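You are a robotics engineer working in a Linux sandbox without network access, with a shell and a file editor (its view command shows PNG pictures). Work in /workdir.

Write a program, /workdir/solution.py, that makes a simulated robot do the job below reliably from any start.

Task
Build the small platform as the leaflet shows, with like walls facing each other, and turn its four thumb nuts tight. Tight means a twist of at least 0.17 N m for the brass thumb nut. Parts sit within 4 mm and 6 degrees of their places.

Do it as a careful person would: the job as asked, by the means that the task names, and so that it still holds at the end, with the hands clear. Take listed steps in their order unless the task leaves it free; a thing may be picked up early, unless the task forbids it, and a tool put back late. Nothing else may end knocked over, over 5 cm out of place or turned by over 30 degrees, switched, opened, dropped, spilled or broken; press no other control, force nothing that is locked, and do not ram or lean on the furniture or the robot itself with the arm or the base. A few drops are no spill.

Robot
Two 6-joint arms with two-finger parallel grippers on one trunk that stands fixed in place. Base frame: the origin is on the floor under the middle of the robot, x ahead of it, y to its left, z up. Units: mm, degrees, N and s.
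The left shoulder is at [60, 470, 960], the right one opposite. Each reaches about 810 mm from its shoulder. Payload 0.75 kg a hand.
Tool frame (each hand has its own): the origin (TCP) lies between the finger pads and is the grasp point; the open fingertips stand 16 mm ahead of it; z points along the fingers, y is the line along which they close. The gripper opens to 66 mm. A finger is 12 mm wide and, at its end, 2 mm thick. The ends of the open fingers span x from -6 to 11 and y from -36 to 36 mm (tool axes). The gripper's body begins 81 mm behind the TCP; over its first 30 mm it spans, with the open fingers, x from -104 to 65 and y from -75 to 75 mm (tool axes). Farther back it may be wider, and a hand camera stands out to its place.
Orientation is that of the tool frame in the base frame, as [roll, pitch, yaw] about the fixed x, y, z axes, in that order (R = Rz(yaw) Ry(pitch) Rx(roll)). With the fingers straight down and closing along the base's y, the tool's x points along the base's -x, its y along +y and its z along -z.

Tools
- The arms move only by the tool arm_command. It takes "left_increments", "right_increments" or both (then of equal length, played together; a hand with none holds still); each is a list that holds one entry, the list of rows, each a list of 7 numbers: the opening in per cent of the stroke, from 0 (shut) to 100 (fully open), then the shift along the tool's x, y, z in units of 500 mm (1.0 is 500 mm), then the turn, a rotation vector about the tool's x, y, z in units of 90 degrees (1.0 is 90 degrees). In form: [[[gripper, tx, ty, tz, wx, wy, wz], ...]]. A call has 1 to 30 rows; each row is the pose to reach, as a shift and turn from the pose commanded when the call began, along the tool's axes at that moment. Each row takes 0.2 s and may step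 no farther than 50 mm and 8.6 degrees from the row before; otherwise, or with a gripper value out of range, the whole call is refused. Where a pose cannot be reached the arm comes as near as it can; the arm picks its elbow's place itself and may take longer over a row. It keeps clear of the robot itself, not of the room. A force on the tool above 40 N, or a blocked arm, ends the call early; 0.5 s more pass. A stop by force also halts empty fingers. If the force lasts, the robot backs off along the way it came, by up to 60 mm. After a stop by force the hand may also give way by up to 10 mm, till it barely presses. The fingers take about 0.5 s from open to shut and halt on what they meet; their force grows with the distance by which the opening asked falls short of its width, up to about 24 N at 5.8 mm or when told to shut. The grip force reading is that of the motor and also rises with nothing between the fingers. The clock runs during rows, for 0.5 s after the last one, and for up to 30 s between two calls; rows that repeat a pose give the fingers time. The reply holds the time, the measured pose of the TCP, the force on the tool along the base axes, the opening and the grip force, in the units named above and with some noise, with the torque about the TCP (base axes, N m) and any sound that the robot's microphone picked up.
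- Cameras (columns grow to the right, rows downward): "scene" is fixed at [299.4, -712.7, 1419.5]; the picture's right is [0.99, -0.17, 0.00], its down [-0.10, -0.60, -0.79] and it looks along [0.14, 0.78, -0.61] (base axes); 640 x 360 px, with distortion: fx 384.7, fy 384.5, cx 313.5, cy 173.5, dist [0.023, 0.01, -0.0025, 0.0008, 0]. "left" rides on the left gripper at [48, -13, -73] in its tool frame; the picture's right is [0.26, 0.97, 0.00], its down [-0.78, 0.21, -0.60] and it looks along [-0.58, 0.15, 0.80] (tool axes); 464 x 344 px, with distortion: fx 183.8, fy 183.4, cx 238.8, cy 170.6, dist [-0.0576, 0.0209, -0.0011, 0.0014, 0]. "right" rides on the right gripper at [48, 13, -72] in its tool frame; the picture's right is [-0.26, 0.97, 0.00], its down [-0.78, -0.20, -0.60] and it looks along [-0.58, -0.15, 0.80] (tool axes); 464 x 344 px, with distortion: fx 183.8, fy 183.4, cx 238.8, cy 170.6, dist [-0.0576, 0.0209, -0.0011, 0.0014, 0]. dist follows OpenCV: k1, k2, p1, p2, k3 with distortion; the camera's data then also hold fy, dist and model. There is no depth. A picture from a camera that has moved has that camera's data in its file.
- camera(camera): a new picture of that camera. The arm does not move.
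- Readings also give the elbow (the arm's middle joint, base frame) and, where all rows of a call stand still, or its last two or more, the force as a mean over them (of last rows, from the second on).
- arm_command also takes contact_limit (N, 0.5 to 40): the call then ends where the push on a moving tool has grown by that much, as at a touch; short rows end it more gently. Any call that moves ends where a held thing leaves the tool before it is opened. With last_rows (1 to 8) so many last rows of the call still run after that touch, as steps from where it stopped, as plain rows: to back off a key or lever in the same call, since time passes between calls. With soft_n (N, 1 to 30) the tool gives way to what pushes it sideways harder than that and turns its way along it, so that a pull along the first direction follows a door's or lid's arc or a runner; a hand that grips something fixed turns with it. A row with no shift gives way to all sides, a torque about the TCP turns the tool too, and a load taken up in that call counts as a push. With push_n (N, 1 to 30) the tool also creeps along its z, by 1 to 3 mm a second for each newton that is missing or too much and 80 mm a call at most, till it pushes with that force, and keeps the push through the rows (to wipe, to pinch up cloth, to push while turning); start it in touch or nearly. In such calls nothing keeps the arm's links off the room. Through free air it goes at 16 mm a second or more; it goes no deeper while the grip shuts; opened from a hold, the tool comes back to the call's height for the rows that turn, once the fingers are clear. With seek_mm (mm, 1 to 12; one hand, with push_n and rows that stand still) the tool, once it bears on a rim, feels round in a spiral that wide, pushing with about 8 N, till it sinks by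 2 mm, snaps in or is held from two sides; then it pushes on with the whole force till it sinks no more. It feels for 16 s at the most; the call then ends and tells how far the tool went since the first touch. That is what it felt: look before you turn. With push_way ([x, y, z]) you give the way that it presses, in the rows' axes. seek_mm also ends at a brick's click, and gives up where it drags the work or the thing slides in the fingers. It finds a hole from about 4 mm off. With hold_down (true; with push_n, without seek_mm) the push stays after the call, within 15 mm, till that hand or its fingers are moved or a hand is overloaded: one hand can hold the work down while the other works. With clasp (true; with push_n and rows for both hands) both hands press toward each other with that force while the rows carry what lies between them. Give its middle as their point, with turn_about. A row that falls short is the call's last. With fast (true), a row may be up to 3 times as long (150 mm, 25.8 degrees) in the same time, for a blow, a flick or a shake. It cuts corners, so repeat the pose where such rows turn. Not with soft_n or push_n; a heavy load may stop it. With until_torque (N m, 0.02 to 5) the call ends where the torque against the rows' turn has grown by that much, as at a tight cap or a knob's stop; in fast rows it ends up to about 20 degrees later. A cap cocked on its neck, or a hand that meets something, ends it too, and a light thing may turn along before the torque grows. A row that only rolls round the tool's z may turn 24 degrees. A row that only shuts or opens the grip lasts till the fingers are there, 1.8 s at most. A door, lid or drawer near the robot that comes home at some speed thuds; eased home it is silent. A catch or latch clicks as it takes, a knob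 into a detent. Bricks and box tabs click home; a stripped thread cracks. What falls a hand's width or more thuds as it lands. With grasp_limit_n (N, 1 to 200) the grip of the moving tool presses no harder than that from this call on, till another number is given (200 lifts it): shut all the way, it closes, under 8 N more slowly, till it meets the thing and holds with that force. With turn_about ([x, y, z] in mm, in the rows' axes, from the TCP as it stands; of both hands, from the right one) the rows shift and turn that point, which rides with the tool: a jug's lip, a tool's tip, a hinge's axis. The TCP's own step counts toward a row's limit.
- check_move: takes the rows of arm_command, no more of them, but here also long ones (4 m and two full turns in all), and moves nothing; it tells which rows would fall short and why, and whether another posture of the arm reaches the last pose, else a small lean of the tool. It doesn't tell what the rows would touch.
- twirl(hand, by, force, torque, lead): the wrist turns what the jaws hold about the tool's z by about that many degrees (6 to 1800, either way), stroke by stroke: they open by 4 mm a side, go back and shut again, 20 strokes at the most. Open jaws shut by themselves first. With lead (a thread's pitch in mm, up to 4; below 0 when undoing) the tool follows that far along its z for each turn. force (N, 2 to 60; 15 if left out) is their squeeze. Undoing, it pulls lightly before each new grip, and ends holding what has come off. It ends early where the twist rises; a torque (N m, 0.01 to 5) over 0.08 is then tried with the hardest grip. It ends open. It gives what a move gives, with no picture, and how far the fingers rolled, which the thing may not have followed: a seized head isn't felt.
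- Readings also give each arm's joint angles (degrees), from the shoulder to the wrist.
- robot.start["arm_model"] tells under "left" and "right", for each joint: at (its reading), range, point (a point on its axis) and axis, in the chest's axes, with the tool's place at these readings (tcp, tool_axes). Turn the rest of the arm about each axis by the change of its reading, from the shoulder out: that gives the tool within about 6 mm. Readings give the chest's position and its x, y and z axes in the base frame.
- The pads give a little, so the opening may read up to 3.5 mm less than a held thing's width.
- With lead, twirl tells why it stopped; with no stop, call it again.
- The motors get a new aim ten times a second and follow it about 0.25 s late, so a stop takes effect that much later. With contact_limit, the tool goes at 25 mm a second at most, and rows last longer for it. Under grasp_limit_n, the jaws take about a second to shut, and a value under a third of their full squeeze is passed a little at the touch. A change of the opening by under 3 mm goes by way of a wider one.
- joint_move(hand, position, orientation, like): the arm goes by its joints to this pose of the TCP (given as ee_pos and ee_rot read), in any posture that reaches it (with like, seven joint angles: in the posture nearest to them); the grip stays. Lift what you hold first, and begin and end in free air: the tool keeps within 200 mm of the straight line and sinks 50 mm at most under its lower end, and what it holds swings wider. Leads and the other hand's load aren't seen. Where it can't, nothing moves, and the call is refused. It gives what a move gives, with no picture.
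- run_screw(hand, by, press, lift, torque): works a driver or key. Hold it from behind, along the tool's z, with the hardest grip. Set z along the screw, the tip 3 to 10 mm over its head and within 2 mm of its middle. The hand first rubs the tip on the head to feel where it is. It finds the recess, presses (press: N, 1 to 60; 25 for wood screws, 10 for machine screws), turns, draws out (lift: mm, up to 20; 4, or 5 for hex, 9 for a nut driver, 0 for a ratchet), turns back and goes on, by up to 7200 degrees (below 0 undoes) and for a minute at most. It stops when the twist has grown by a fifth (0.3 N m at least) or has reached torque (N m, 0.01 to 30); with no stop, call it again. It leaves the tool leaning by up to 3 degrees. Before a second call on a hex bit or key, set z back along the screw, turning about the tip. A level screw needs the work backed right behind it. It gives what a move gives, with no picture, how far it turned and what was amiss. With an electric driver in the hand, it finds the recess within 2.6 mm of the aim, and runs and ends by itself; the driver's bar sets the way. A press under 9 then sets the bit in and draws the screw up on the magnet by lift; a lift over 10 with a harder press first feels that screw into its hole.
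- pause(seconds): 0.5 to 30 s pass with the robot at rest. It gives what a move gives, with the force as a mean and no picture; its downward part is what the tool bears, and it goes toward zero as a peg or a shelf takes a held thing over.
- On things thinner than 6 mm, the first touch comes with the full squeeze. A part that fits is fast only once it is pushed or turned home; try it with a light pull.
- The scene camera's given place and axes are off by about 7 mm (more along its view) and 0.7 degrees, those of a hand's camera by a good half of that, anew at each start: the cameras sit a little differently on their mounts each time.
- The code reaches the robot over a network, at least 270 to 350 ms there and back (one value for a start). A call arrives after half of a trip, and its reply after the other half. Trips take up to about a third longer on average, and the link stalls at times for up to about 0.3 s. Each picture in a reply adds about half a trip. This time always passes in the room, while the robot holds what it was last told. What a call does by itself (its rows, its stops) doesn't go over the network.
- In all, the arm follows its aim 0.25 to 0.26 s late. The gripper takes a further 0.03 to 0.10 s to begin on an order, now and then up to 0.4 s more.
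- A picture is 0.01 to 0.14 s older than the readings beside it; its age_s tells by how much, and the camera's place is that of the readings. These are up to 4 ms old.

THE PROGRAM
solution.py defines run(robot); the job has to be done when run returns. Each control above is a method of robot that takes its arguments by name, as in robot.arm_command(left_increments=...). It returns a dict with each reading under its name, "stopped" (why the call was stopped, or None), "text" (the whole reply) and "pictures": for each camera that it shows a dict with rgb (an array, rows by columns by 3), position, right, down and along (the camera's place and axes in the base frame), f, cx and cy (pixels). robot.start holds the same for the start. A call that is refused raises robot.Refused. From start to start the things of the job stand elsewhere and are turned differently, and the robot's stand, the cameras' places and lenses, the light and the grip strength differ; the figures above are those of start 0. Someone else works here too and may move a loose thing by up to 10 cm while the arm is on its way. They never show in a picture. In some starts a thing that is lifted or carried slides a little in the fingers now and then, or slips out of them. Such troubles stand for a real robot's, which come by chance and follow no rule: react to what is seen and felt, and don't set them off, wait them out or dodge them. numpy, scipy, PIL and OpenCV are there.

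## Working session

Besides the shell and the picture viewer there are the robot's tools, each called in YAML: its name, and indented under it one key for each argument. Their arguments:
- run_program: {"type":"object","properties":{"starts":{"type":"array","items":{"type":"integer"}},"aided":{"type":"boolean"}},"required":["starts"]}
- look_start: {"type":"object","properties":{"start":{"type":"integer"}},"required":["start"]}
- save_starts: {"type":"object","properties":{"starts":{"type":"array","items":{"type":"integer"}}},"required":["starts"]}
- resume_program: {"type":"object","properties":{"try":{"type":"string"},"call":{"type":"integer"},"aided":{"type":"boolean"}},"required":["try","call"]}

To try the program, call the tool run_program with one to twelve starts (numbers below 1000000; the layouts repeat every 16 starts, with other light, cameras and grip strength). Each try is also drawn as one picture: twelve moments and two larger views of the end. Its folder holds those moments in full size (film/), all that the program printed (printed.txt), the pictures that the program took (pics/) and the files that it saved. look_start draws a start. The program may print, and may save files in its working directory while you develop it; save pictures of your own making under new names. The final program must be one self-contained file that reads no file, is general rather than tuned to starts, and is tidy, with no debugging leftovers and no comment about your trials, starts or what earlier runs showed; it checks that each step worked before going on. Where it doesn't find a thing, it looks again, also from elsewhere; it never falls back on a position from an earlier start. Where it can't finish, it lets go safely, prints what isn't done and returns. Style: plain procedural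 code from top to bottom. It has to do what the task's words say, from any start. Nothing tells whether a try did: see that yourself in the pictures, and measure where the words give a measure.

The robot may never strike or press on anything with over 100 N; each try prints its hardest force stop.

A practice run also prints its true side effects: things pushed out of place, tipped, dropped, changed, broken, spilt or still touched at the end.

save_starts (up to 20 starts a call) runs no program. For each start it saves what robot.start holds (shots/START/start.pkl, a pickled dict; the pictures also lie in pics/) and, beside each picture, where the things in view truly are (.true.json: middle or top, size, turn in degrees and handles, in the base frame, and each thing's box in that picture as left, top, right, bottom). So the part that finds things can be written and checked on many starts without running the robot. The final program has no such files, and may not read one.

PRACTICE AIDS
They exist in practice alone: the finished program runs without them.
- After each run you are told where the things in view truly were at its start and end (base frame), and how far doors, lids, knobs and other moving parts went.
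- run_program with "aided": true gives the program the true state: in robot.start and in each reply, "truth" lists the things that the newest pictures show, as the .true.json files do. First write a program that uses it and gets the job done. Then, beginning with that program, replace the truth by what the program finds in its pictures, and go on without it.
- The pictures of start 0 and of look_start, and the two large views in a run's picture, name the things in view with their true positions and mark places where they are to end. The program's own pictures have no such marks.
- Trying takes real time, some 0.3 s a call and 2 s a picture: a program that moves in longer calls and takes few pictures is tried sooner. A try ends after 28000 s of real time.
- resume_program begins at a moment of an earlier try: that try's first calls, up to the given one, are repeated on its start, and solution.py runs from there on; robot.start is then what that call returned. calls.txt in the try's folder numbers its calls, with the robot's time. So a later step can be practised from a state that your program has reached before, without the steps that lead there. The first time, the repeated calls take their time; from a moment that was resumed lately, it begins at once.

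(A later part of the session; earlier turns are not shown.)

```bash
cd /workdir && ls && wc -l src/* dev/*
```

```text
dev
pics
runs
shots
solution.py
src
src_ctx2
start0
v
   171 src/p1_geometry.py
   133 src/p2_motion.py
   332 src/p3_vision.py
   177 src/p4_finding.py
   258 src/p5_room.py
   220 src/p6_handling.py
   128 src/p7_seating.py
   227 src/p8_plan.py
   170 src/p9_job.py
    22 dev/a1.py
    33 dev/a2.py
    31 dev/a3.py
    21 dev/a4.py
    36 dev/a5.py
     3 dev/b1.py
    15 dev/b2.py
     8 dev/b3.py
    16 dev/b4.py
     6 dev/b5.py
     2 dev/blob.py
     3 dev/build.sh
    40 dev/c1.py
    11 dev/c2.py
     8 dev/d1.py
    17 dev/d2.py
    35 dev/d3.py
    17 dev/d4.py
    31 dev/d5.py
    21 dev/d6.py
    66 dev/dbg.py
    16 dev/e1.py
    10 dev/e2.py
     8 dev/ed.py
    30 dev/kin.py
     3 dev/lg.sh
    72 dev/lib.py
    15 dev/mont.py
     5 dev/mounts.pkl
     5 dev/resume.sh
    19 dev/tile.py
   114 dev/vis0.py
    23 dev/x1.py
    38 dev/x2.py
    25 dev/x3.py
    23 dev/x4.py
    28 dev/x5.py
     7 dev/x6.py
    13 dev/x7.py
    12 dev/x8.py
    16 dev/xa.py
    34 dev/xlib.py
     2 dev/xs.py
  2776 total
```

```bash
cd /workdir && cat src/p1_geometry.py src/p2_motion.py
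```

```text
"""Builds the small platform: posts, white walls, black walls, top plate, thumb nuts.

The hand cameras find every part by fitting a model of its edges, and the same fits calibrate the
arms. The loose base is drawn to where the hands can work on it. Units: mm, radians, N.
"""
import cv2
import numpy as np
from scipy.ndimage import median_filter, minimum_filter1d
from scipy.optimize import least_squares, linear_sum_assignment
from scipy.spatial.transform import Rotation
from scipy.stats import theilslopes

DEG = np.pi / 180
X, Y, Z = np.eye(3)

# ---------------------------------------------------------------- the kit

TABLE = 740.0
ROD_AT, ROD_TOP = 67.5, 129.0
BASE_TOP, POCKET_FLOOR = 14.0, 10.0
POST_TOP = POCKET_FLOOR + 100.0
PLATE_TOP = POST_TOP + 6.0
THREAD_TOP = PLATE_TOP + 6.0
CORNERS = np.array([[1, 1, 0], [-1, 1, 0], [-1, -1, 0], [1, -1, 0]], float)
# Half length, half width and height. A thing's origin is the middle of its underside.
SIZE = {"base": (90, 90, BASE_TOP), "post": (12.5, 12.5, 100), "panel": (60, 2.4, 95), "plate": (80, 80, 6),
        "nut": (12, 12, 16), "rack": (50, 85, 30), "rest": (60, 60, 16), "rod": (3, 3, ROD_TOP),
        "platform": (80, 80, PLATE_TOP), "fingers": (0, 0, 0)}

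# ---------------------------------------------------------------- the arms

SHOULDER = {"left": np.array([60.0, 470, 960]), "right": np.array([60.0, -470, 960])}
UPPER_ARM, FOREARM, HAND, ELBOW_BEND = 305.85, 300.0, 199.75, 11.23 * DEG
WRIST_REACH = 598.0
JOINT_LOW = np.array([-120, -60, 20, -100, 8, -166]) * DEG
JOINT_HIGH = np.array([120, 69, 165, 100, 118, 166]) * DEG
FINGERTIP, STROKE = 16.0, 66.2


class Trouble(Exception):
    """A step did not work out."""


# ---------------------------------------------------------------- poses

def turn(axis, angle):
    """Rotation matrix about a unit axis."""
    k = np.array([[0, -axis[2], axis[1]], [axis[2], 0, -axis[0]], [-axis[1], axis[0], 0]])
    return np.eye(3) + np.sin(angle) * k + (1 - np.cos(angle)) * k @ k


def unit(v):
    return v / (np.linalg.norm(v, axis=-1, keepdims=True) + 1e-12)


def from_rotvec(v):
    return turn(unit(v), np.linalg.norm(v))


def to_rotvec(R):
    return Rotation.from_matrix(R[:3, :3]).as_rotvec()


def pose(R, p):
    T = np.eye(4)
    T[:3, :3], T[:3, 3] = R, p
    return T


def flat(x, y, yaw=0.0, z=TABLE):
    return pose(turn(Z, yaw), [x, y, z])


def inverse(T):
    return pose(T[:3, :3].T, -T[:3, 3] @ T[:3, :3])


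def apply(T, points):
    return np.asarray(points) @ T[:3, :3].T + T[:3, 3]


def shifted(T, by):
    return pose(T[:3, :3], T[:3, 3] + by)


def twisted(T, twist, pivot=(0, 0, 0)):
    """T shifted by twist[:3] and turned by twist[3:] about a point given in its own frame."""
    R, point = from_rotvec(twist[3:]), apply(T, pivot)
    return pose(R, point + twist[:3] - R @ point) @ T


def yaw_of(T):
    return np.arctan2(T[1, 0], T[0, 0])


def lean_of(T):
    """Angle between a frame's z axis and the plumb line."""
    return np.arccos(min(1.0, abs(T[2, 2])))


def wrap(angle, period=2 * np.pi):
    return (angle + period / 2) % period - period / 2


# ---------------------------------------------------------------- kinematics

def forward(shoulder, q):
    waist = turn(Z, q[0])
    elbow = shoulder + waist @ turn(Y, q[1] + ELBOW_BEND) @ Z * UPPER_ARM
    forearm = waist @ turn(Y, q[1] + q[2])
    R = forearm @ turn(Z, q[3]) @ turn(Y, q[4]) @ turn(Z, q[5])
    return pose(R, elbow + forearm[:, 2] * FOREARM + R[:, 2] * HAND)


def backward(shoulder, T):
    """Joint angles for a tool pose; out of reach, those of the stretched arm."""
    wrist = T[:3, 3] - T[:3, 2] * HAND - shoulder
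    waist = np.arctan2(wrist[1], wrist[0])
    elbow = np.arccos(np.clip((wrist @ wrist - UPPER_ARM ** 2 - FOREARM ** 2) / (2 * UPPER_ARM * FOREARM), -1, 1))
    upper = (np.arctan2(np.hypot(wrist[0], wrist[1]), wrist[2])
             - np.arctan2(FOREARM * np.sin(elbow), UPPER_ARM + FOREARM * np.cos(elbow)))
    M = (turn(Z, waist) @ turn(Y, upper + elbow)).T @ T[:3, :3]
    return np.array([waist, upper - ELBOW_BEND, elbow + ELBOW_BEND, np.arctan2(M[1, 2], M[0, 2]),
                     np.arccos(np.clip(M[2, 2], -1, 1)), np.arctan2(M[2, 1], -M[2, 0])])


def tool_at(arm, q=None):
    """Where the tool truly is at these joint readings, or at the present ones."""
    return pose(arm["tilt"], arm["shoulder"]) @ forward(Z * 0, (arm["q"] if q is None else q) + arm["offsets"])


def joints_for(arm, T):
    """The joint readings at which the tool truly is at T."""
    return backward(Z * 0, inverse(pose(arm["tilt"], arm["shoulder"])) @ T) - arm["offsets"]


def reachable(arm, T):
    q = joints_for(arm, T)
    return bool(np.all((q > JOINT_LOW) & (q < JOINT_HIGH)))


def stretch(arm, T):
    """How far the wrist is from the shoulder."""
    return np.linalg.norm(apply(T, -Z * HAND) - arm["shoulder"])


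def pointing(heading, tilt=0.0, roll=0.0):
    """Tool axes with the fingers down, swung out by tilt towards heading; the camera is on the near side."""
    return turn(Z, heading) @ turn(Y, np.pi - tilt) @ turn(Z, roll)


def heading_to(arm, point):
    return np.arctan2(point[1] - arm["shoulder"][1], point[0] - arm["shoulder"][0])


def hand_on(arm, point, pad, roll=0.0):
    """The most upright tool pose that brings a point of the pads to a point in the room."""
    for tilt in range(60):
        R = pointing(heading_to(arm, point), tilt * DEG, roll)
        if stretch(arm, pose(R, point - R @ pad)) < WRIST_REACH:
            break
    return pose(R, point - R @ pad)


def around_shoulder(arm, inward, radius, z, tilt=0.0, roll=0.0):
    """A tool pose given by its bearing from the shoulder, counted towards the other arm."""
    heading = inward * arm["side"]
    place = arm["shoulder"] * [1, 1, 0] + turn(Z, heading) @ X * radius + Z * z
    return pose(pointing(heading, tilt, roll), place)


# ---------------------------------------------------------------- moving a soft arm

# How far each joint's aim must lead before friction lets the joint follow.
FRICTION = np.array([0.25, 0.58, 0.4, 0.15, 0.15, 0.3]) * DEG
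FIRM_TOUCH = 14.0


def new_arm(robot, name):
    side = 1 if name == "right" else -1
    axes = np.array([[-0.256 * side, 0.967, 0], [-0.7755, -0.2052 * side, -0.597], [-0.577, -0.1527 * side, 0.802]])
    arm = {"robot": robot, "name": name, "side": side, "shoulder": SHOULDER[name].copy(), "offsets": np.zeros(6),
           "mount": pose(Rotation.from_matrix(axes.T).as_matrix(), [48, 13 * side, -72]),
           "tilt": np.eye(3), "opening": STROKE, "held": None, "grip": None, "aim": None}
    take_readings(arm, robot.start)
    return arm


def take_readings(arm, reply):
    """Notes a reply's readings; the finer position reading polishes the joint angles."""
    name, side = arm["name"], arm["side"]
    q = np.delete(reply[name + "_joint angles"], 2) * [side, 1, 1, side, 1, side] * DEG
    place = forward(SHOULDER[name], q)[:3, 3]
    J = np.array([forward(SHOULDER[name], q + step)[:3, 3] - place for step in np.eye(6) * 0.01 * DEG]).T * 100
    arm["q"] = q + np.linalg.solve(J.T @ J + np.eye(6), J.T @ (reply[name + "_ee_pos"] - place)) * DEG
    arm["gap"] = reply[name + "_finger_gap"]
    arm["force"] = np.array(reply[name + "_wrist_force"])
    arm["torque"] = np.array(reply[name + "_ft_torque"])
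    if arm["held"]:
        arm["held"]["T"] = tool_at(arm) @ arm["grip"]


def aim_for(arm, q):
    """The aim under which the joints, sagging but without friction, would rest at q."""
    fore = np.sin(q[1] + q[2])
    outward = forward(arm["shoulder"], q)[:3, 2] @ turn(Z, q[0])[:, 0]
    sag = np.array([0, 0.9 * np.sin(q[1] + ELBOW_BEND) + 0.65 * fore, 0.58 * fore + 0.35 * outward, 0, 0, 0]) * DEG
    return q - sag


def relax(arm):
    """Aims the arm at where it is, which also makes its aim known again after a call that set its own."""
    arm["aim"] = aim_for(arm, arm["q"])
    T = forward(SHOULDER[arm["name"]], arm["aim"])
    like = np.insert(arm["aim"] * [arm["side"], 1, 1, arm["side"], 1, arm["side"]] / DEG, 2, 0)
    angles = Rotation.from_matrix(T[:3, :3]).as_euler("xyz", degrees=True)
    take_readings(arm, arm["robot"].joint_move(hand=arm["name"], position=T[:3, 3].tolist(),
                                               orientation=angles.tolist(), like=like.tolist()))


def send(arm, aims, gently=False):
    """Plays joint aims, one a row. A gentle move ends quietly at a firm touch."""
    shoulder, percent = SHOULDER[arm["name"]], float(np.clip(100 * arm["opening"] / STROKE, 0, 100))
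    for first in range(0, len(aims), 30):
        chunk, back = aims[first:first + 30], inverse(forward(shoulder, arm["aim"]))
        steps = [back @ forward(shoulder, aim) for aim in chunk]
        rows = [[percent] + (step[:3, 3] / 500).tolist() + (to_rotvec(step) / (90 * DEG)).tolist() for step in steps]
        limit = {"contact_limit": FIRM_TOUCH} if gently else {}
        reply = arm["robot"].arm_command(**{arm["name"] + "_increments": [rows]}, **limit)
        arm["aim"] = chunk[-1]
        take_readings(arm, reply)
        if reply["stopped"]:
            relax(arm)
            if gently:
                return
            raise Trouble(f"the {arm['name']} arm was stopped: {reply['stopped']}")


def follow(arm, path, gently=False):
    """Leads the joints along a path of readings, each aim ahead by the friction of the joints that move."""
    path, lead, aims = np.array([arm["q"]] + list(path)), np.zeros(6), []
    for before, q in zip(path, path[1:]):
        lead = np.clip(lead + (q - before) / (0.1 * DEG), -1, 1)
        aims.append(aim_for(arm, q) + FRICTION * lead)
    send(arm, in_short_rows(arm, aims) + aims[-1:], gently)


def in_short_rows(arm, aims):
    """The aims, with more put in between wherever a step is longer than a row may be."""
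    rows = [arm["aim"]]
    for aim in aims:
        last = rows[-1]
        step = inverse(forward(arm["shoulder"], last)) @ forward(arm["shoulder"], aim)
        count = 1 + int(max(np.linalg.norm(step[:3, 3]) / 47, np.linalg.norm(to_rotvec(step)) / (8.3 * DEG)))
        rows += list(np.linspace(last, aim, count + 1)[1:])
    return rows[1:]


def line(arm, start, end, pace):
    """Joint path for a straight tool path, pace mm a row."""
    shift, rotvec = end[:3, 3] - start[:3, 3], to_rotvec(end[:3, :3] @ start[:3, :3].T)
    count = 1 + int(max(np.linalg.norm(shift) / pace, np.linalg.norm(rotvec) / (6 * DEG)))
    return [joints_for(arm, twisted(start, np.r_[shift, rotvec] * k / count)) for k in range(1, count + 1)]


def arc(arm, start, end):
    """Joint path straight between two postures, easing into its end."""
    probes = [tool_at(arm, q) for q in np.linspace(start, end, 9)]
    steps = [inverse(a) @ b for a, b in zip(probes, probes[1:])]
    count = 1 + int(8 * max(max(np.linalg.norm(s[:3, 3]) / 40, np.linalg.norm(to_rotvec(s)) / (7.5 * DEG))
                            for s in steps))
    return [start + (end - start) * k / count for k in list(range(1, count)) + [count - 0.3, count]]


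def move(arm, T, pace=15.0):
    follow(arm, line(arm, tool_at(arm), T, pace))


def lower(arm, T):
    follow(arm, line(arm, tool_at(arm), T, 4), gently=True)


def circle_to(arm, T, point, radius, turns):
    """Goes slowly to T while waist and wrist swing a point that rides with the tool round in small circles."""
    start, end, swinging = arm["q"], joints_for(arm, T), np.eye(6)[[0, 4]] * DEG
    reach = [(apply(tool_at(arm, end + step), point) - apply(T, point))[:2] for step in swinging]
    path = []
    for phase in np.linspace(0, 1, 7 * turns + 1)[1:]:
        swing = turn(Z, 2 * np.pi * turns * phase)[:2, 0] * radius * min(1, 2 * turns * min(phase, 1 - phase))
        path.append(start + (end - start) * phase + swing @ np.linalg.inv(reach) @ swinging)
    follow(arm, path, gently=True)


def roll_by(arm, angle):
    """Turns the last joint alone."""
    steps = np.linspace(0, angle, 2 + int(abs(angle) / (23 * DEG)))[1:]
    send(arm, [arm["aim"] + np.eye(6)[5] * step for step in steps])


def open_to(arm, gap):
    arm["opening"] = gap
    send(arm, [aim_for(arm, arm["q"])] * 2)
```

```bash
cd /workdir && cat src/p3_vision.py
```

```text
# ---------------------------------------------------------------- edge models
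# A model is a table of edge points: place, direction, the normals of the two faces that meet there,
# and, for the outline of a round bar, its signed radius (the place is then on the axis).

def straight_edge(a, b, face1, face2, count, radius=0.0, trim=0.0):
    a, b = np.array(a, float), np.array(b, float)
    along = trim + (1 - 2 * trim) * (np.arange(count)[:, None] + 0.5) / count
    return np.hstack([a + along * (b - a), np.tile(np.r_[unit(b - a), face1, face2, radius], (count, 1))])


def round_bar(a, b, radius, count):
    return np.vstack([straight_edge(a, b, Z, Z, count, side * radius) for side in (1, -1)])


def round_edge(centre, radius, count, face, outer=False):
    angles = np.arange(count) * 2 * np.pi / count
    out, faces = np.c_[np.cos(angles), np.sin(angles), np.zeros(count)], np.tile(face, (count, 1))
    return np.hstack([centre + radius * out, np.cross(Z, out), out if outer else faces, faces, np.zeros((count, 1))])


def square_edge(centre, half_x, half_y, counts, face, outer=False):
    corners = centre + CORNERS * [half_x, half_y, 0]
    return np.vstack([straight_edge(corners[k], corners[(k + 1) % 4], out if outer else face, face, counts[k % 2])
                      for k, out in enumerate([Y, -X, -Y, X])])


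def block_edges(kind, counts):
    half_x, half_y, height = SIZE[kind]
    uprights = [straight_edge(c * [half_x, half_y, 0], c * [half_x, half_y, 0] + Z * height, c * X, c * Y, counts[2])
                for c in CORNERS]
    return np.vstack([square_edge(Z * height, half_x, half_y, counts, Z, True),
                      square_edge(Z * 0, half_x, half_y, counts, -Z, True)] + uprights)


def moved_edges(edges, T):
    return np.hstack([apply(T, edges[:, :3]), (edges[:, 3:12].reshape(-1, 3) @ T[:3, :3].T).reshape(-1, 9), edges[:, 12:]])


def fourfold(parts):
    return np.vstack([moved_edges(np.vstack(parts), flat(0, 0, k * 90 * DEG, 0)) for k in range(4)])


def post_edges():
    half, slot, floor = 12.4, 3.5, 6.5
    side = [straight_edge([half, half, 0], [half, half, 100], X, Y, 16)]
    side += [straight_edge([half, s * slot, 0], [half, s * slot, 100], X, X, 8) for s in (1, -1)]
    for z, face in ((0, -Z), (100, Z)):
        side.append(straight_edge([floor, -slot, z], [floor, slot, z], face, face, 1))
        for s in (1, -1):
            side.append(straight_edge([half, s * slot, z], [half, s * half, z], X, face, 3, trim=0.1))
            side.append(straight_edge([half, s * slot, z], [floor, s * slot, z], face, face, 1))
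    return np.vstack([fourfold(side), round_edge(Z * 100, 3.6, 8, Z), round_edge(Z * 0, 3.6, 8, -Z)])


def finger_edges(gap):
    edges = []
    for s in (1, -1):
        far_tip, near_tip, far_root, back_tip, back_root = (np.array(
            [[-1.96, 0, 15.9], [8.06, 0, 15.9], [-26.88, 6.98, -55], [8.06, 2.34, 15.9], [17.1, 20.6, -27.5]])
            + Y * gap / 2) * [1, s, 1]
        edges += [straight_edge(far_tip, far_root, -s * Y, -s * Y, 24, trim=0.03),
                  straight_edge(far_tip, near_tip, -s * Y, -s * Y, 4, trim=0.15),
                  straight_edge(back_tip, back_root, X, X, 16, trim=0.05)]
    return np.vstack(edges)


ROD = np.array([ROD_AT, ROD_AT, 0])
EDGES = {
    "base": np.vstack([block_edges("base", (24, 24, 1)),
                       fourfold([square_edge(ROD + Z * BASE_TOP, 13.4, 13.4, (3, 3), Z),
                                 round_bar(ROD + Z * 16, ROD + Z * 110, 3, 14),
                                 round_bar(ROD + Z * 112, ROD + Z * 126, 3, 6)])]),
    "post": post_edges(),
    "panel": block_edges("panel", (24, 4, 16)),
    "plate": np.vstack([block_edges("plate", (24, 24, 1)), fourfold([round_edge(ROD + Z * 6, 4.3, 10, Z)])]
                       + [square_edge(np.array([0, y, 6]), 20, 12, (7, 5), Z) for y in (26, -26)]),
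    "nut": np.vstack([round_edge(Z * 16, 12.1, 24, Z, True), round_edge(Z * 0, 12.1, 24, -Z, True),
                      round_edge(Z * 16, 3.2, 10, Z), round_edge(Z * 0, 3.2, 10, -Z),
                      round_bar(Z * 0, Z * 16, 12.1, 4)]),
}
RACK_SLOTS = [pose(np.eye(3), [0, y, 8]) for y in (-60, -20, 20, 60)]
EDGES["rack"] = np.vstack([square_edge(slot[:3, 3] + Z * 95, 60, 2.4, (16, 1), Z) for slot in RACK_SLOTS]
                          + [straight_edge(slot[:3, 3] + [x, 0, 65], slot[:3, 3] + [x, 0, 95], Z, Z, 6)
                             for slot in RACK_SLOTS for x in (60, -60)])
# A finger as two convex pieces, with y counted from its pad.
FINGER_PIECES = [
    np.array([[-2, 0, 16], [8, 0, 16], [-2, 2.4, 16], [8, 2.4, 16],
              [-23, 5.8, -43], [20.3, 5.8, -43], [-23, 27, -43], [20.3, 27, -43]]),
    np.array([[x, y, z] for x, z in ((-23, -42), (20, -40), (26, -45), (29, -52), (26, -62), (24, -85), (-24, -85),
                                     (-28, -58)) for y in (6, 33)])]


def new_thing(kind, T, **more):
    return {"kind": kind, "T": T, "edges": EDGES.get(kind), "size": SIZE.get(kind), "seat": None, **more}


def middle_of(thing):
    return apply(thing["T"], Z * thing["size"][2] / 2)


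def box_corners(thing):
    floor = CORNERS * thing["size"]
    return np.vstack([floor, floor + Z * thing["size"][2]])


# ---------------------------------------------------------------- pictures

def to_pixels(shot, points):
    """Pixels of points given in the camera's frame."""
    side = np.hypot(points[..., 0], points[..., 1])
    depth = np.maximum(points[..., 2], side / 3 + 1e-6)
    x, y = points[..., 0] / depth, points[..., 1] / depth
    k1, k2, p1, p2, k3 = shot["dist"]
    r = x * x + y * y
    gain = 1 + r * (k1 + r * (k2 + r * k3))
    bent = np.stack([x * gain + 2 * p1 * x * y + p2 * (r + 2 * x * x),
                     y * gain + p1 * (r + 2 * y * y) + 2 * p2 * x * y], -1)
    return bent * shot["focal"] + shot["centre"]


def project(shot, points):
    return to_pixels(shot, apply(inverse(shot["T"]), points))


def sample(image, pixels, *layers):
    """The image's values at the nearest pixels; beyond its border, the border's."""
    cols = np.clip(np.rint(pixels[..., 0]), 0, image.shape[1] - 1).astype(np.intp)
    rows = np.clip(np.rint(pixels[..., 1]), 0, image.shape[0] - 1).astype(np.intp)
    return image[(rows, cols) + layers]


def place_shot(shot):
    """Sets a picture's camera pose from its arm's calibration."""
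    shot["fingers"]["T"] = tool_at(shot["arm"], shot["q"])
    shot["T"] = shot["fingers"]["T"] @ shot["arm"]["mount"]


def mask_fingers(shot):
    """Notes which pixels show the room and not the hand's own fingers."""
    free = np.zeros(shot["rgb"].shape[:2], np.uint8)
    free[1:-25, 1:-1] = 1
    for side in (1, -1):
        for piece in FINGER_PIECES:
            corners = apply(inverse(shot["arm"]["mount"]), (piece + Y * shot["gap"] / 2) * [1, side, 1])
            points = np.linspace(corners[:, None], corners[None], 12).reshape(-1, 3)
            pixels = to_pixels(shot, points[points[:, 2] > 0.5 * np.hypot(points[:, 0], points[:, 1])])
            if len(pixels) > 2:
                cv2.fillConvexPoly(free, cv2.convexHull(np.rint(pixels).astype(np.int32)), 0)
    shot["free"] = cv2.erode(free, np.ones((5, 5), np.uint8)) > 0


def ramp(value, low, high):
    return np.clip((value - low) / (high - low), 0, 1)


def colour_maps(rgb):
    """How much each pixel looks like each material, from -1 (the wooden table) to 1."""
    red, green, blue = np.log(cv2.GaussianBlur(rgb.astype(np.float32), (0, 0), 0.7) + 4).transpose(2, 0, 1)
    warmth, yellow = red - blue, green - blue
    lit = ramp(green, 3.2, 3.6)
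    plate = ramp(red - green, 0.6, 0.9)
    wood = ramp(warmth, 0.25, 0.5) * (1 - plate) * lit
    usual = np.median(yellow[wood > 0.9]) if np.sum(wood > 0.9) > 500 else 0.55
    maps = {"grey": (1 - wood - plate) * lit - wood, "red": 2 * plate - 1,
            "brass": 2 * ramp(yellow - usual, 0.15, 0.35) * (1 - plate) - 1,
            "dull": 2 * np.maximum(ramp(yellow / usual, 0.85, 0.55), 1 - lit) - 1}
    return {name: np.float16(values) for name, values in maps.items()}


def edge_maps(channels):
    """For eight directions, how clear an edge running that way lies at or next to each pixel."""
    dx, dy = (cv2.Sobel(channels, -1, *order) / 8 for order in ((1, 0), (0, 1)))
    xx, xy, yy = (np.sum(a * b, 2) / (channels[..., 0] + 0.08) ** 2 for a, b in ((dx, dx), (dx, dy), (dy, dy)))
    maps = []
    for angle in np.arange(8) * np.pi / 8:
        across = xx * np.sin(angle) ** 2 - xy * np.sin(2 * angle) + yy * np.cos(angle) ** 2
        clear = (across / (xx + yy + 1e-9)) ** 3 * across / (across + 0.12 ** 2)
        maps.append(cv2.GaussianBlur(np.uint8(255 * np.clip(clear, 0, 1)), (0, 0), 0.8))
    return np.stack(maps, -1)


def new_shot(arm, picture):
    rgb = np.asarray(picture["rgb"])
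    light = (rgb.astype(np.float32) / 128) ** 2.2  # blur is even in linear light, so edges are located there
    channels = light @ np.array([[0.33, 1.5, 0], [0.34, -1.5, 1.5], [0.33, 0, -1.5]], np.float32)
    channels = cv2.GaussianBlur(channels, (0, 0), 0.6)
    shot = {"arm": arm, "q": arm["q"].copy(), "gap": arm["gap"], "rgb": rgb, "dist": np.array(picture["dist"]),
            "focal": np.array([picture["f"], picture["fy"]]), "centre": np.array([picture["cx"], picture["cy"]]),
            "channels": channels, "edge maps": edge_maps(channels), "colours": colour_maps(rgb),
            "fingers": new_thing("fingers", None, edges=finger_edges(arm["gap"]))}
    place_shot(shot)
    mask_fingers(shot)
    return shot


def take_shot(arm):
    return new_shot(arm, arm["robot"].camera(camera=arm["name"])["pictures"][arm["name"]])


# ---------------------------------------------------------------- fitting models to pictures

def hidden(eye, points, things):
    """Which points lie behind or inside one of the things, seen from the eye."""
    result = np.zeros(len(points), bool)
    for thing in things:
        R = thing["T"][:3, :3]
        half = np.array(thing["size"]) * ([0.75, 0.75, 0.5] if thing["kind"] == "nut" else [1, 1, 0.5]) - 0.7
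        start, way = (eye - middle_of(thing)) @ R, (points - eye) @ R + 1e-9
        a, b = (-half - start) / way, (half - start) / way
        enter, leave = np.minimum(a, b).max(1), np.maximum(a, b).min(1)
        result |= (enter < leave) & (enter < 1) & (leave > 0)
    return result


def seen_edges(shot, thing, others):
    """Places and directions, in the thing's frame, of its edge points that the picture should show."""
    edges, eye = thing["edges"], shot["T"][:3, 3]
    view, way, radius = apply(inverse(thing["T"]), eye) - edges[:, :3], edges[:, 3:6], edges[:, 12:]
    across = view - way * np.sum(view * way, 1, keepdims=True)
    near = np.minimum(abs(radius) / (np.linalg.norm(across, axis=1, keepdims=True) + 1e-6), 1)
    across, view = unit(across), unit(view)
    points = edges[:, :3] + radius * np.sqrt(1 - near ** 2) * np.cross(way, across) + abs(radius) * near * across
    facing = np.maximum(np.sum(view * edges[:, 6:9], 1), np.sum(view * edges[:, 9:12], 1))
    keep = np.where(radius[:, 0] != 0, near[:, 0] < 0.7, facing > 0.06)
    placed = apply(thing["T"], points)
    if thing is not shot["fingers"]:
        keep &= sample(shot["free"], project(shot, placed))
    if keep.any():
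        keep[keep] = ~hidden(eye, placed[keep], others)
    return points[keep], way[keep]


def edges_across(shot, pixels, along, width):
    """Offsets and strengths of the picture's edges on short lines across the model's edges."""
    normals = along[:, ::-1] * [1, -1]
    offsets = np.arange(-int(5 * width) - 4, int(5 * width) + 5) * 0.5
    lines = pixels[:, None] + offsets[None, :, None] * normals[:, None]
    profile = sum(cv2.remap(shot["channels"], (lines + k * along[:, None]).astype(np.float32), None,
                            cv2.INTER_CUBIC, borderMode=cv2.BORDER_REPLICATE) for k in (-1, 0, 1)) / 3
    slope = np.linalg.norm(profile[:, 2:] - profile[:, :-2], axis=2)
    before, here, after = slope[:, :-2], slope[:, 1:-1], slope[:, 2:]
    found = offsets[2:-2] + np.clip(0.25 * (after - before) / np.maximum(2 * here - before - after, 1e-6), -0.25, 0.25)
    contrast = here / (profile[:, 2:-2, 0] + 0.08)
    strength = contrast ** 2 / (contrast ** 2 + 0.1 ** 2) * np.sqrt(np.minimum(contrast / 0.5, 1))
    return normals, found, strength * ((here >= before) & (here > after))


def fit(pairs, place, spread, widths, others):
    """Adjusts parameters until the models' edges lie on the pictures' edges.

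    pairs lists (shot, thing); place(x) sets their poses from the parameters, which are expected within
    spread of zero; widths are the search widths in pixels, round by round. Returns for each pair how many
    edge points found support and how many were in view.
    """
    def relative(u):
        place(u * spread)
        return np.array([(inverse(shot["T"]) @ thing["T"])[:3].ravel() for shot, thing in pairs])

    u = np.zeros(len(spread))
    for width in widths:
        nudged = np.array([relative(u + step) for step in np.eye(len(u)) * 1e-3])
        now = relative(u)
        slopes, found, strength, owner = [], [], [], []
        for k, (shot, thing) in enumerate(pairs):
            points, ways = seen_edges(shot, thing, others)
            if not len(points):
                continue
            M = now[k].reshape(3, 4)
            seen = apply(M, points)
            pixels = to_pixels(shot, seen)
            along = unit(to_pixels(shot, seen + 0.1 * ways @ M[:, :3].T) - pixels)
            normals, offsets, strengths = edges_across(shot, pixels, along, width)
            pull = np.sum((to_pixels(shot, seen[:, None] + 0.01 * np.eye(3)) - pixels[:, None]) * normals[:, None], 2)
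            lever = (pull[:, :, None] * np.c_[points, np.ones(len(points))][:, None]).reshape(-1, 12)
            slopes.append(lever @ (nudged[:, k] - now[k]).T * 1e5)
            found.append(offsets)
            strength.append(strengths)
            owner += [k] * len(points)
        if not owner:
            return np.zeros((len(pairs), 2))
        J, found, strength, change = np.vstack(slopes), np.vstack(found), np.vstack(strength), np.zeros(len(u))
        for _ in range(6):
            weights = strength * np.exp(-0.5 * ((found - (J @ change)[:, None]) / width) ** 2)
            total = weights.sum(1)
            support = total / (total + 0.25)
            weighted = J.T * (support / (4 * width ** 2))
            change = np.linalg.solve(weighted @ J + np.eye(len(u)),
                                     weighted @ ((weights * found).sum(1) / (total + 1e-9)) - u)
        u += change
    place(u * spread)
    return np.c_[np.bincount(owner, support * 1.25, len(pairs)), np.bincount(owner, minlength=len(pairs))]


def share(tally):
    """The share of edge points with support; low where hardly any were in view."""
    return tally[:, 0].sum() / max(tally[:, 1].sum(), 20)


def edge_clarity(shot, pixels, along):
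    """How clear an edge runs through each of these pixels in its direction, from 0 to 1."""
    directions = np.rint(np.arctan2(along[..., 1], along[..., 0]) * 8 / np.pi).astype(int) % 8
    return sample(shot["edge maps"], pixels, directions) / np.float32(255)


def search(shots, thing, turns, shifts, others, pivot=None):
    """Gives a thing the one of these turns and shifts at which its edges match the pictures best; in doubt, the least."""
    start, results = thing["T"], []
    reluctance = 0.03 * np.linalg.norm(shifts, axis=1) / (abs(shifts).max() + 1)
    for rotvec in turns:
        thing["T"] = twisted(start, np.r_[0, 0, 0, rotvec], Z * thing["size"][2] / 2 if pivot is None else pivot)
        total, count = np.zeros(len(shifts)), 15
        for shot in shots:
            points, ways = seen_edges(shot, thing, others)
            stride = 1 + len(points) // 120
            M = inverse(shot["T"]) @ thing["T"]
            seen = apply(M, points[::stride])
            along = to_pixels(shot, seen + 0.1 * ways[::stride] @ M[:3, :3].T) - to_pixels(shot, seen)
            pixels = to_pixels(shot, np.float32(seen + (shifts @ shot["T"][:3, :3])[:, None]))
            free = sample(shot["free"], pixels) | (thing is shot["fingers"])
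            total += np.where(free, edge_clarity(shot, pixels, along), 0.15).sum(1)
            count += len(seen)
        scores = total / count - reluctance
        results.append((scores.max(), shifted(thing["T"], shifts[np.argmax(scores)])))
    thing["T"] = max(results, key=lambda result: result[0])[1]


def lattice(reach, step):
    """Points step apart that fill a box with these half sides."""
    axes = [np.arange(-int(half / step), int(half / step) + 1) * step for half in reach]
    return np.stack(np.meshgrid(*axes, indexing="ij"), -1).reshape(-1, 3)
```

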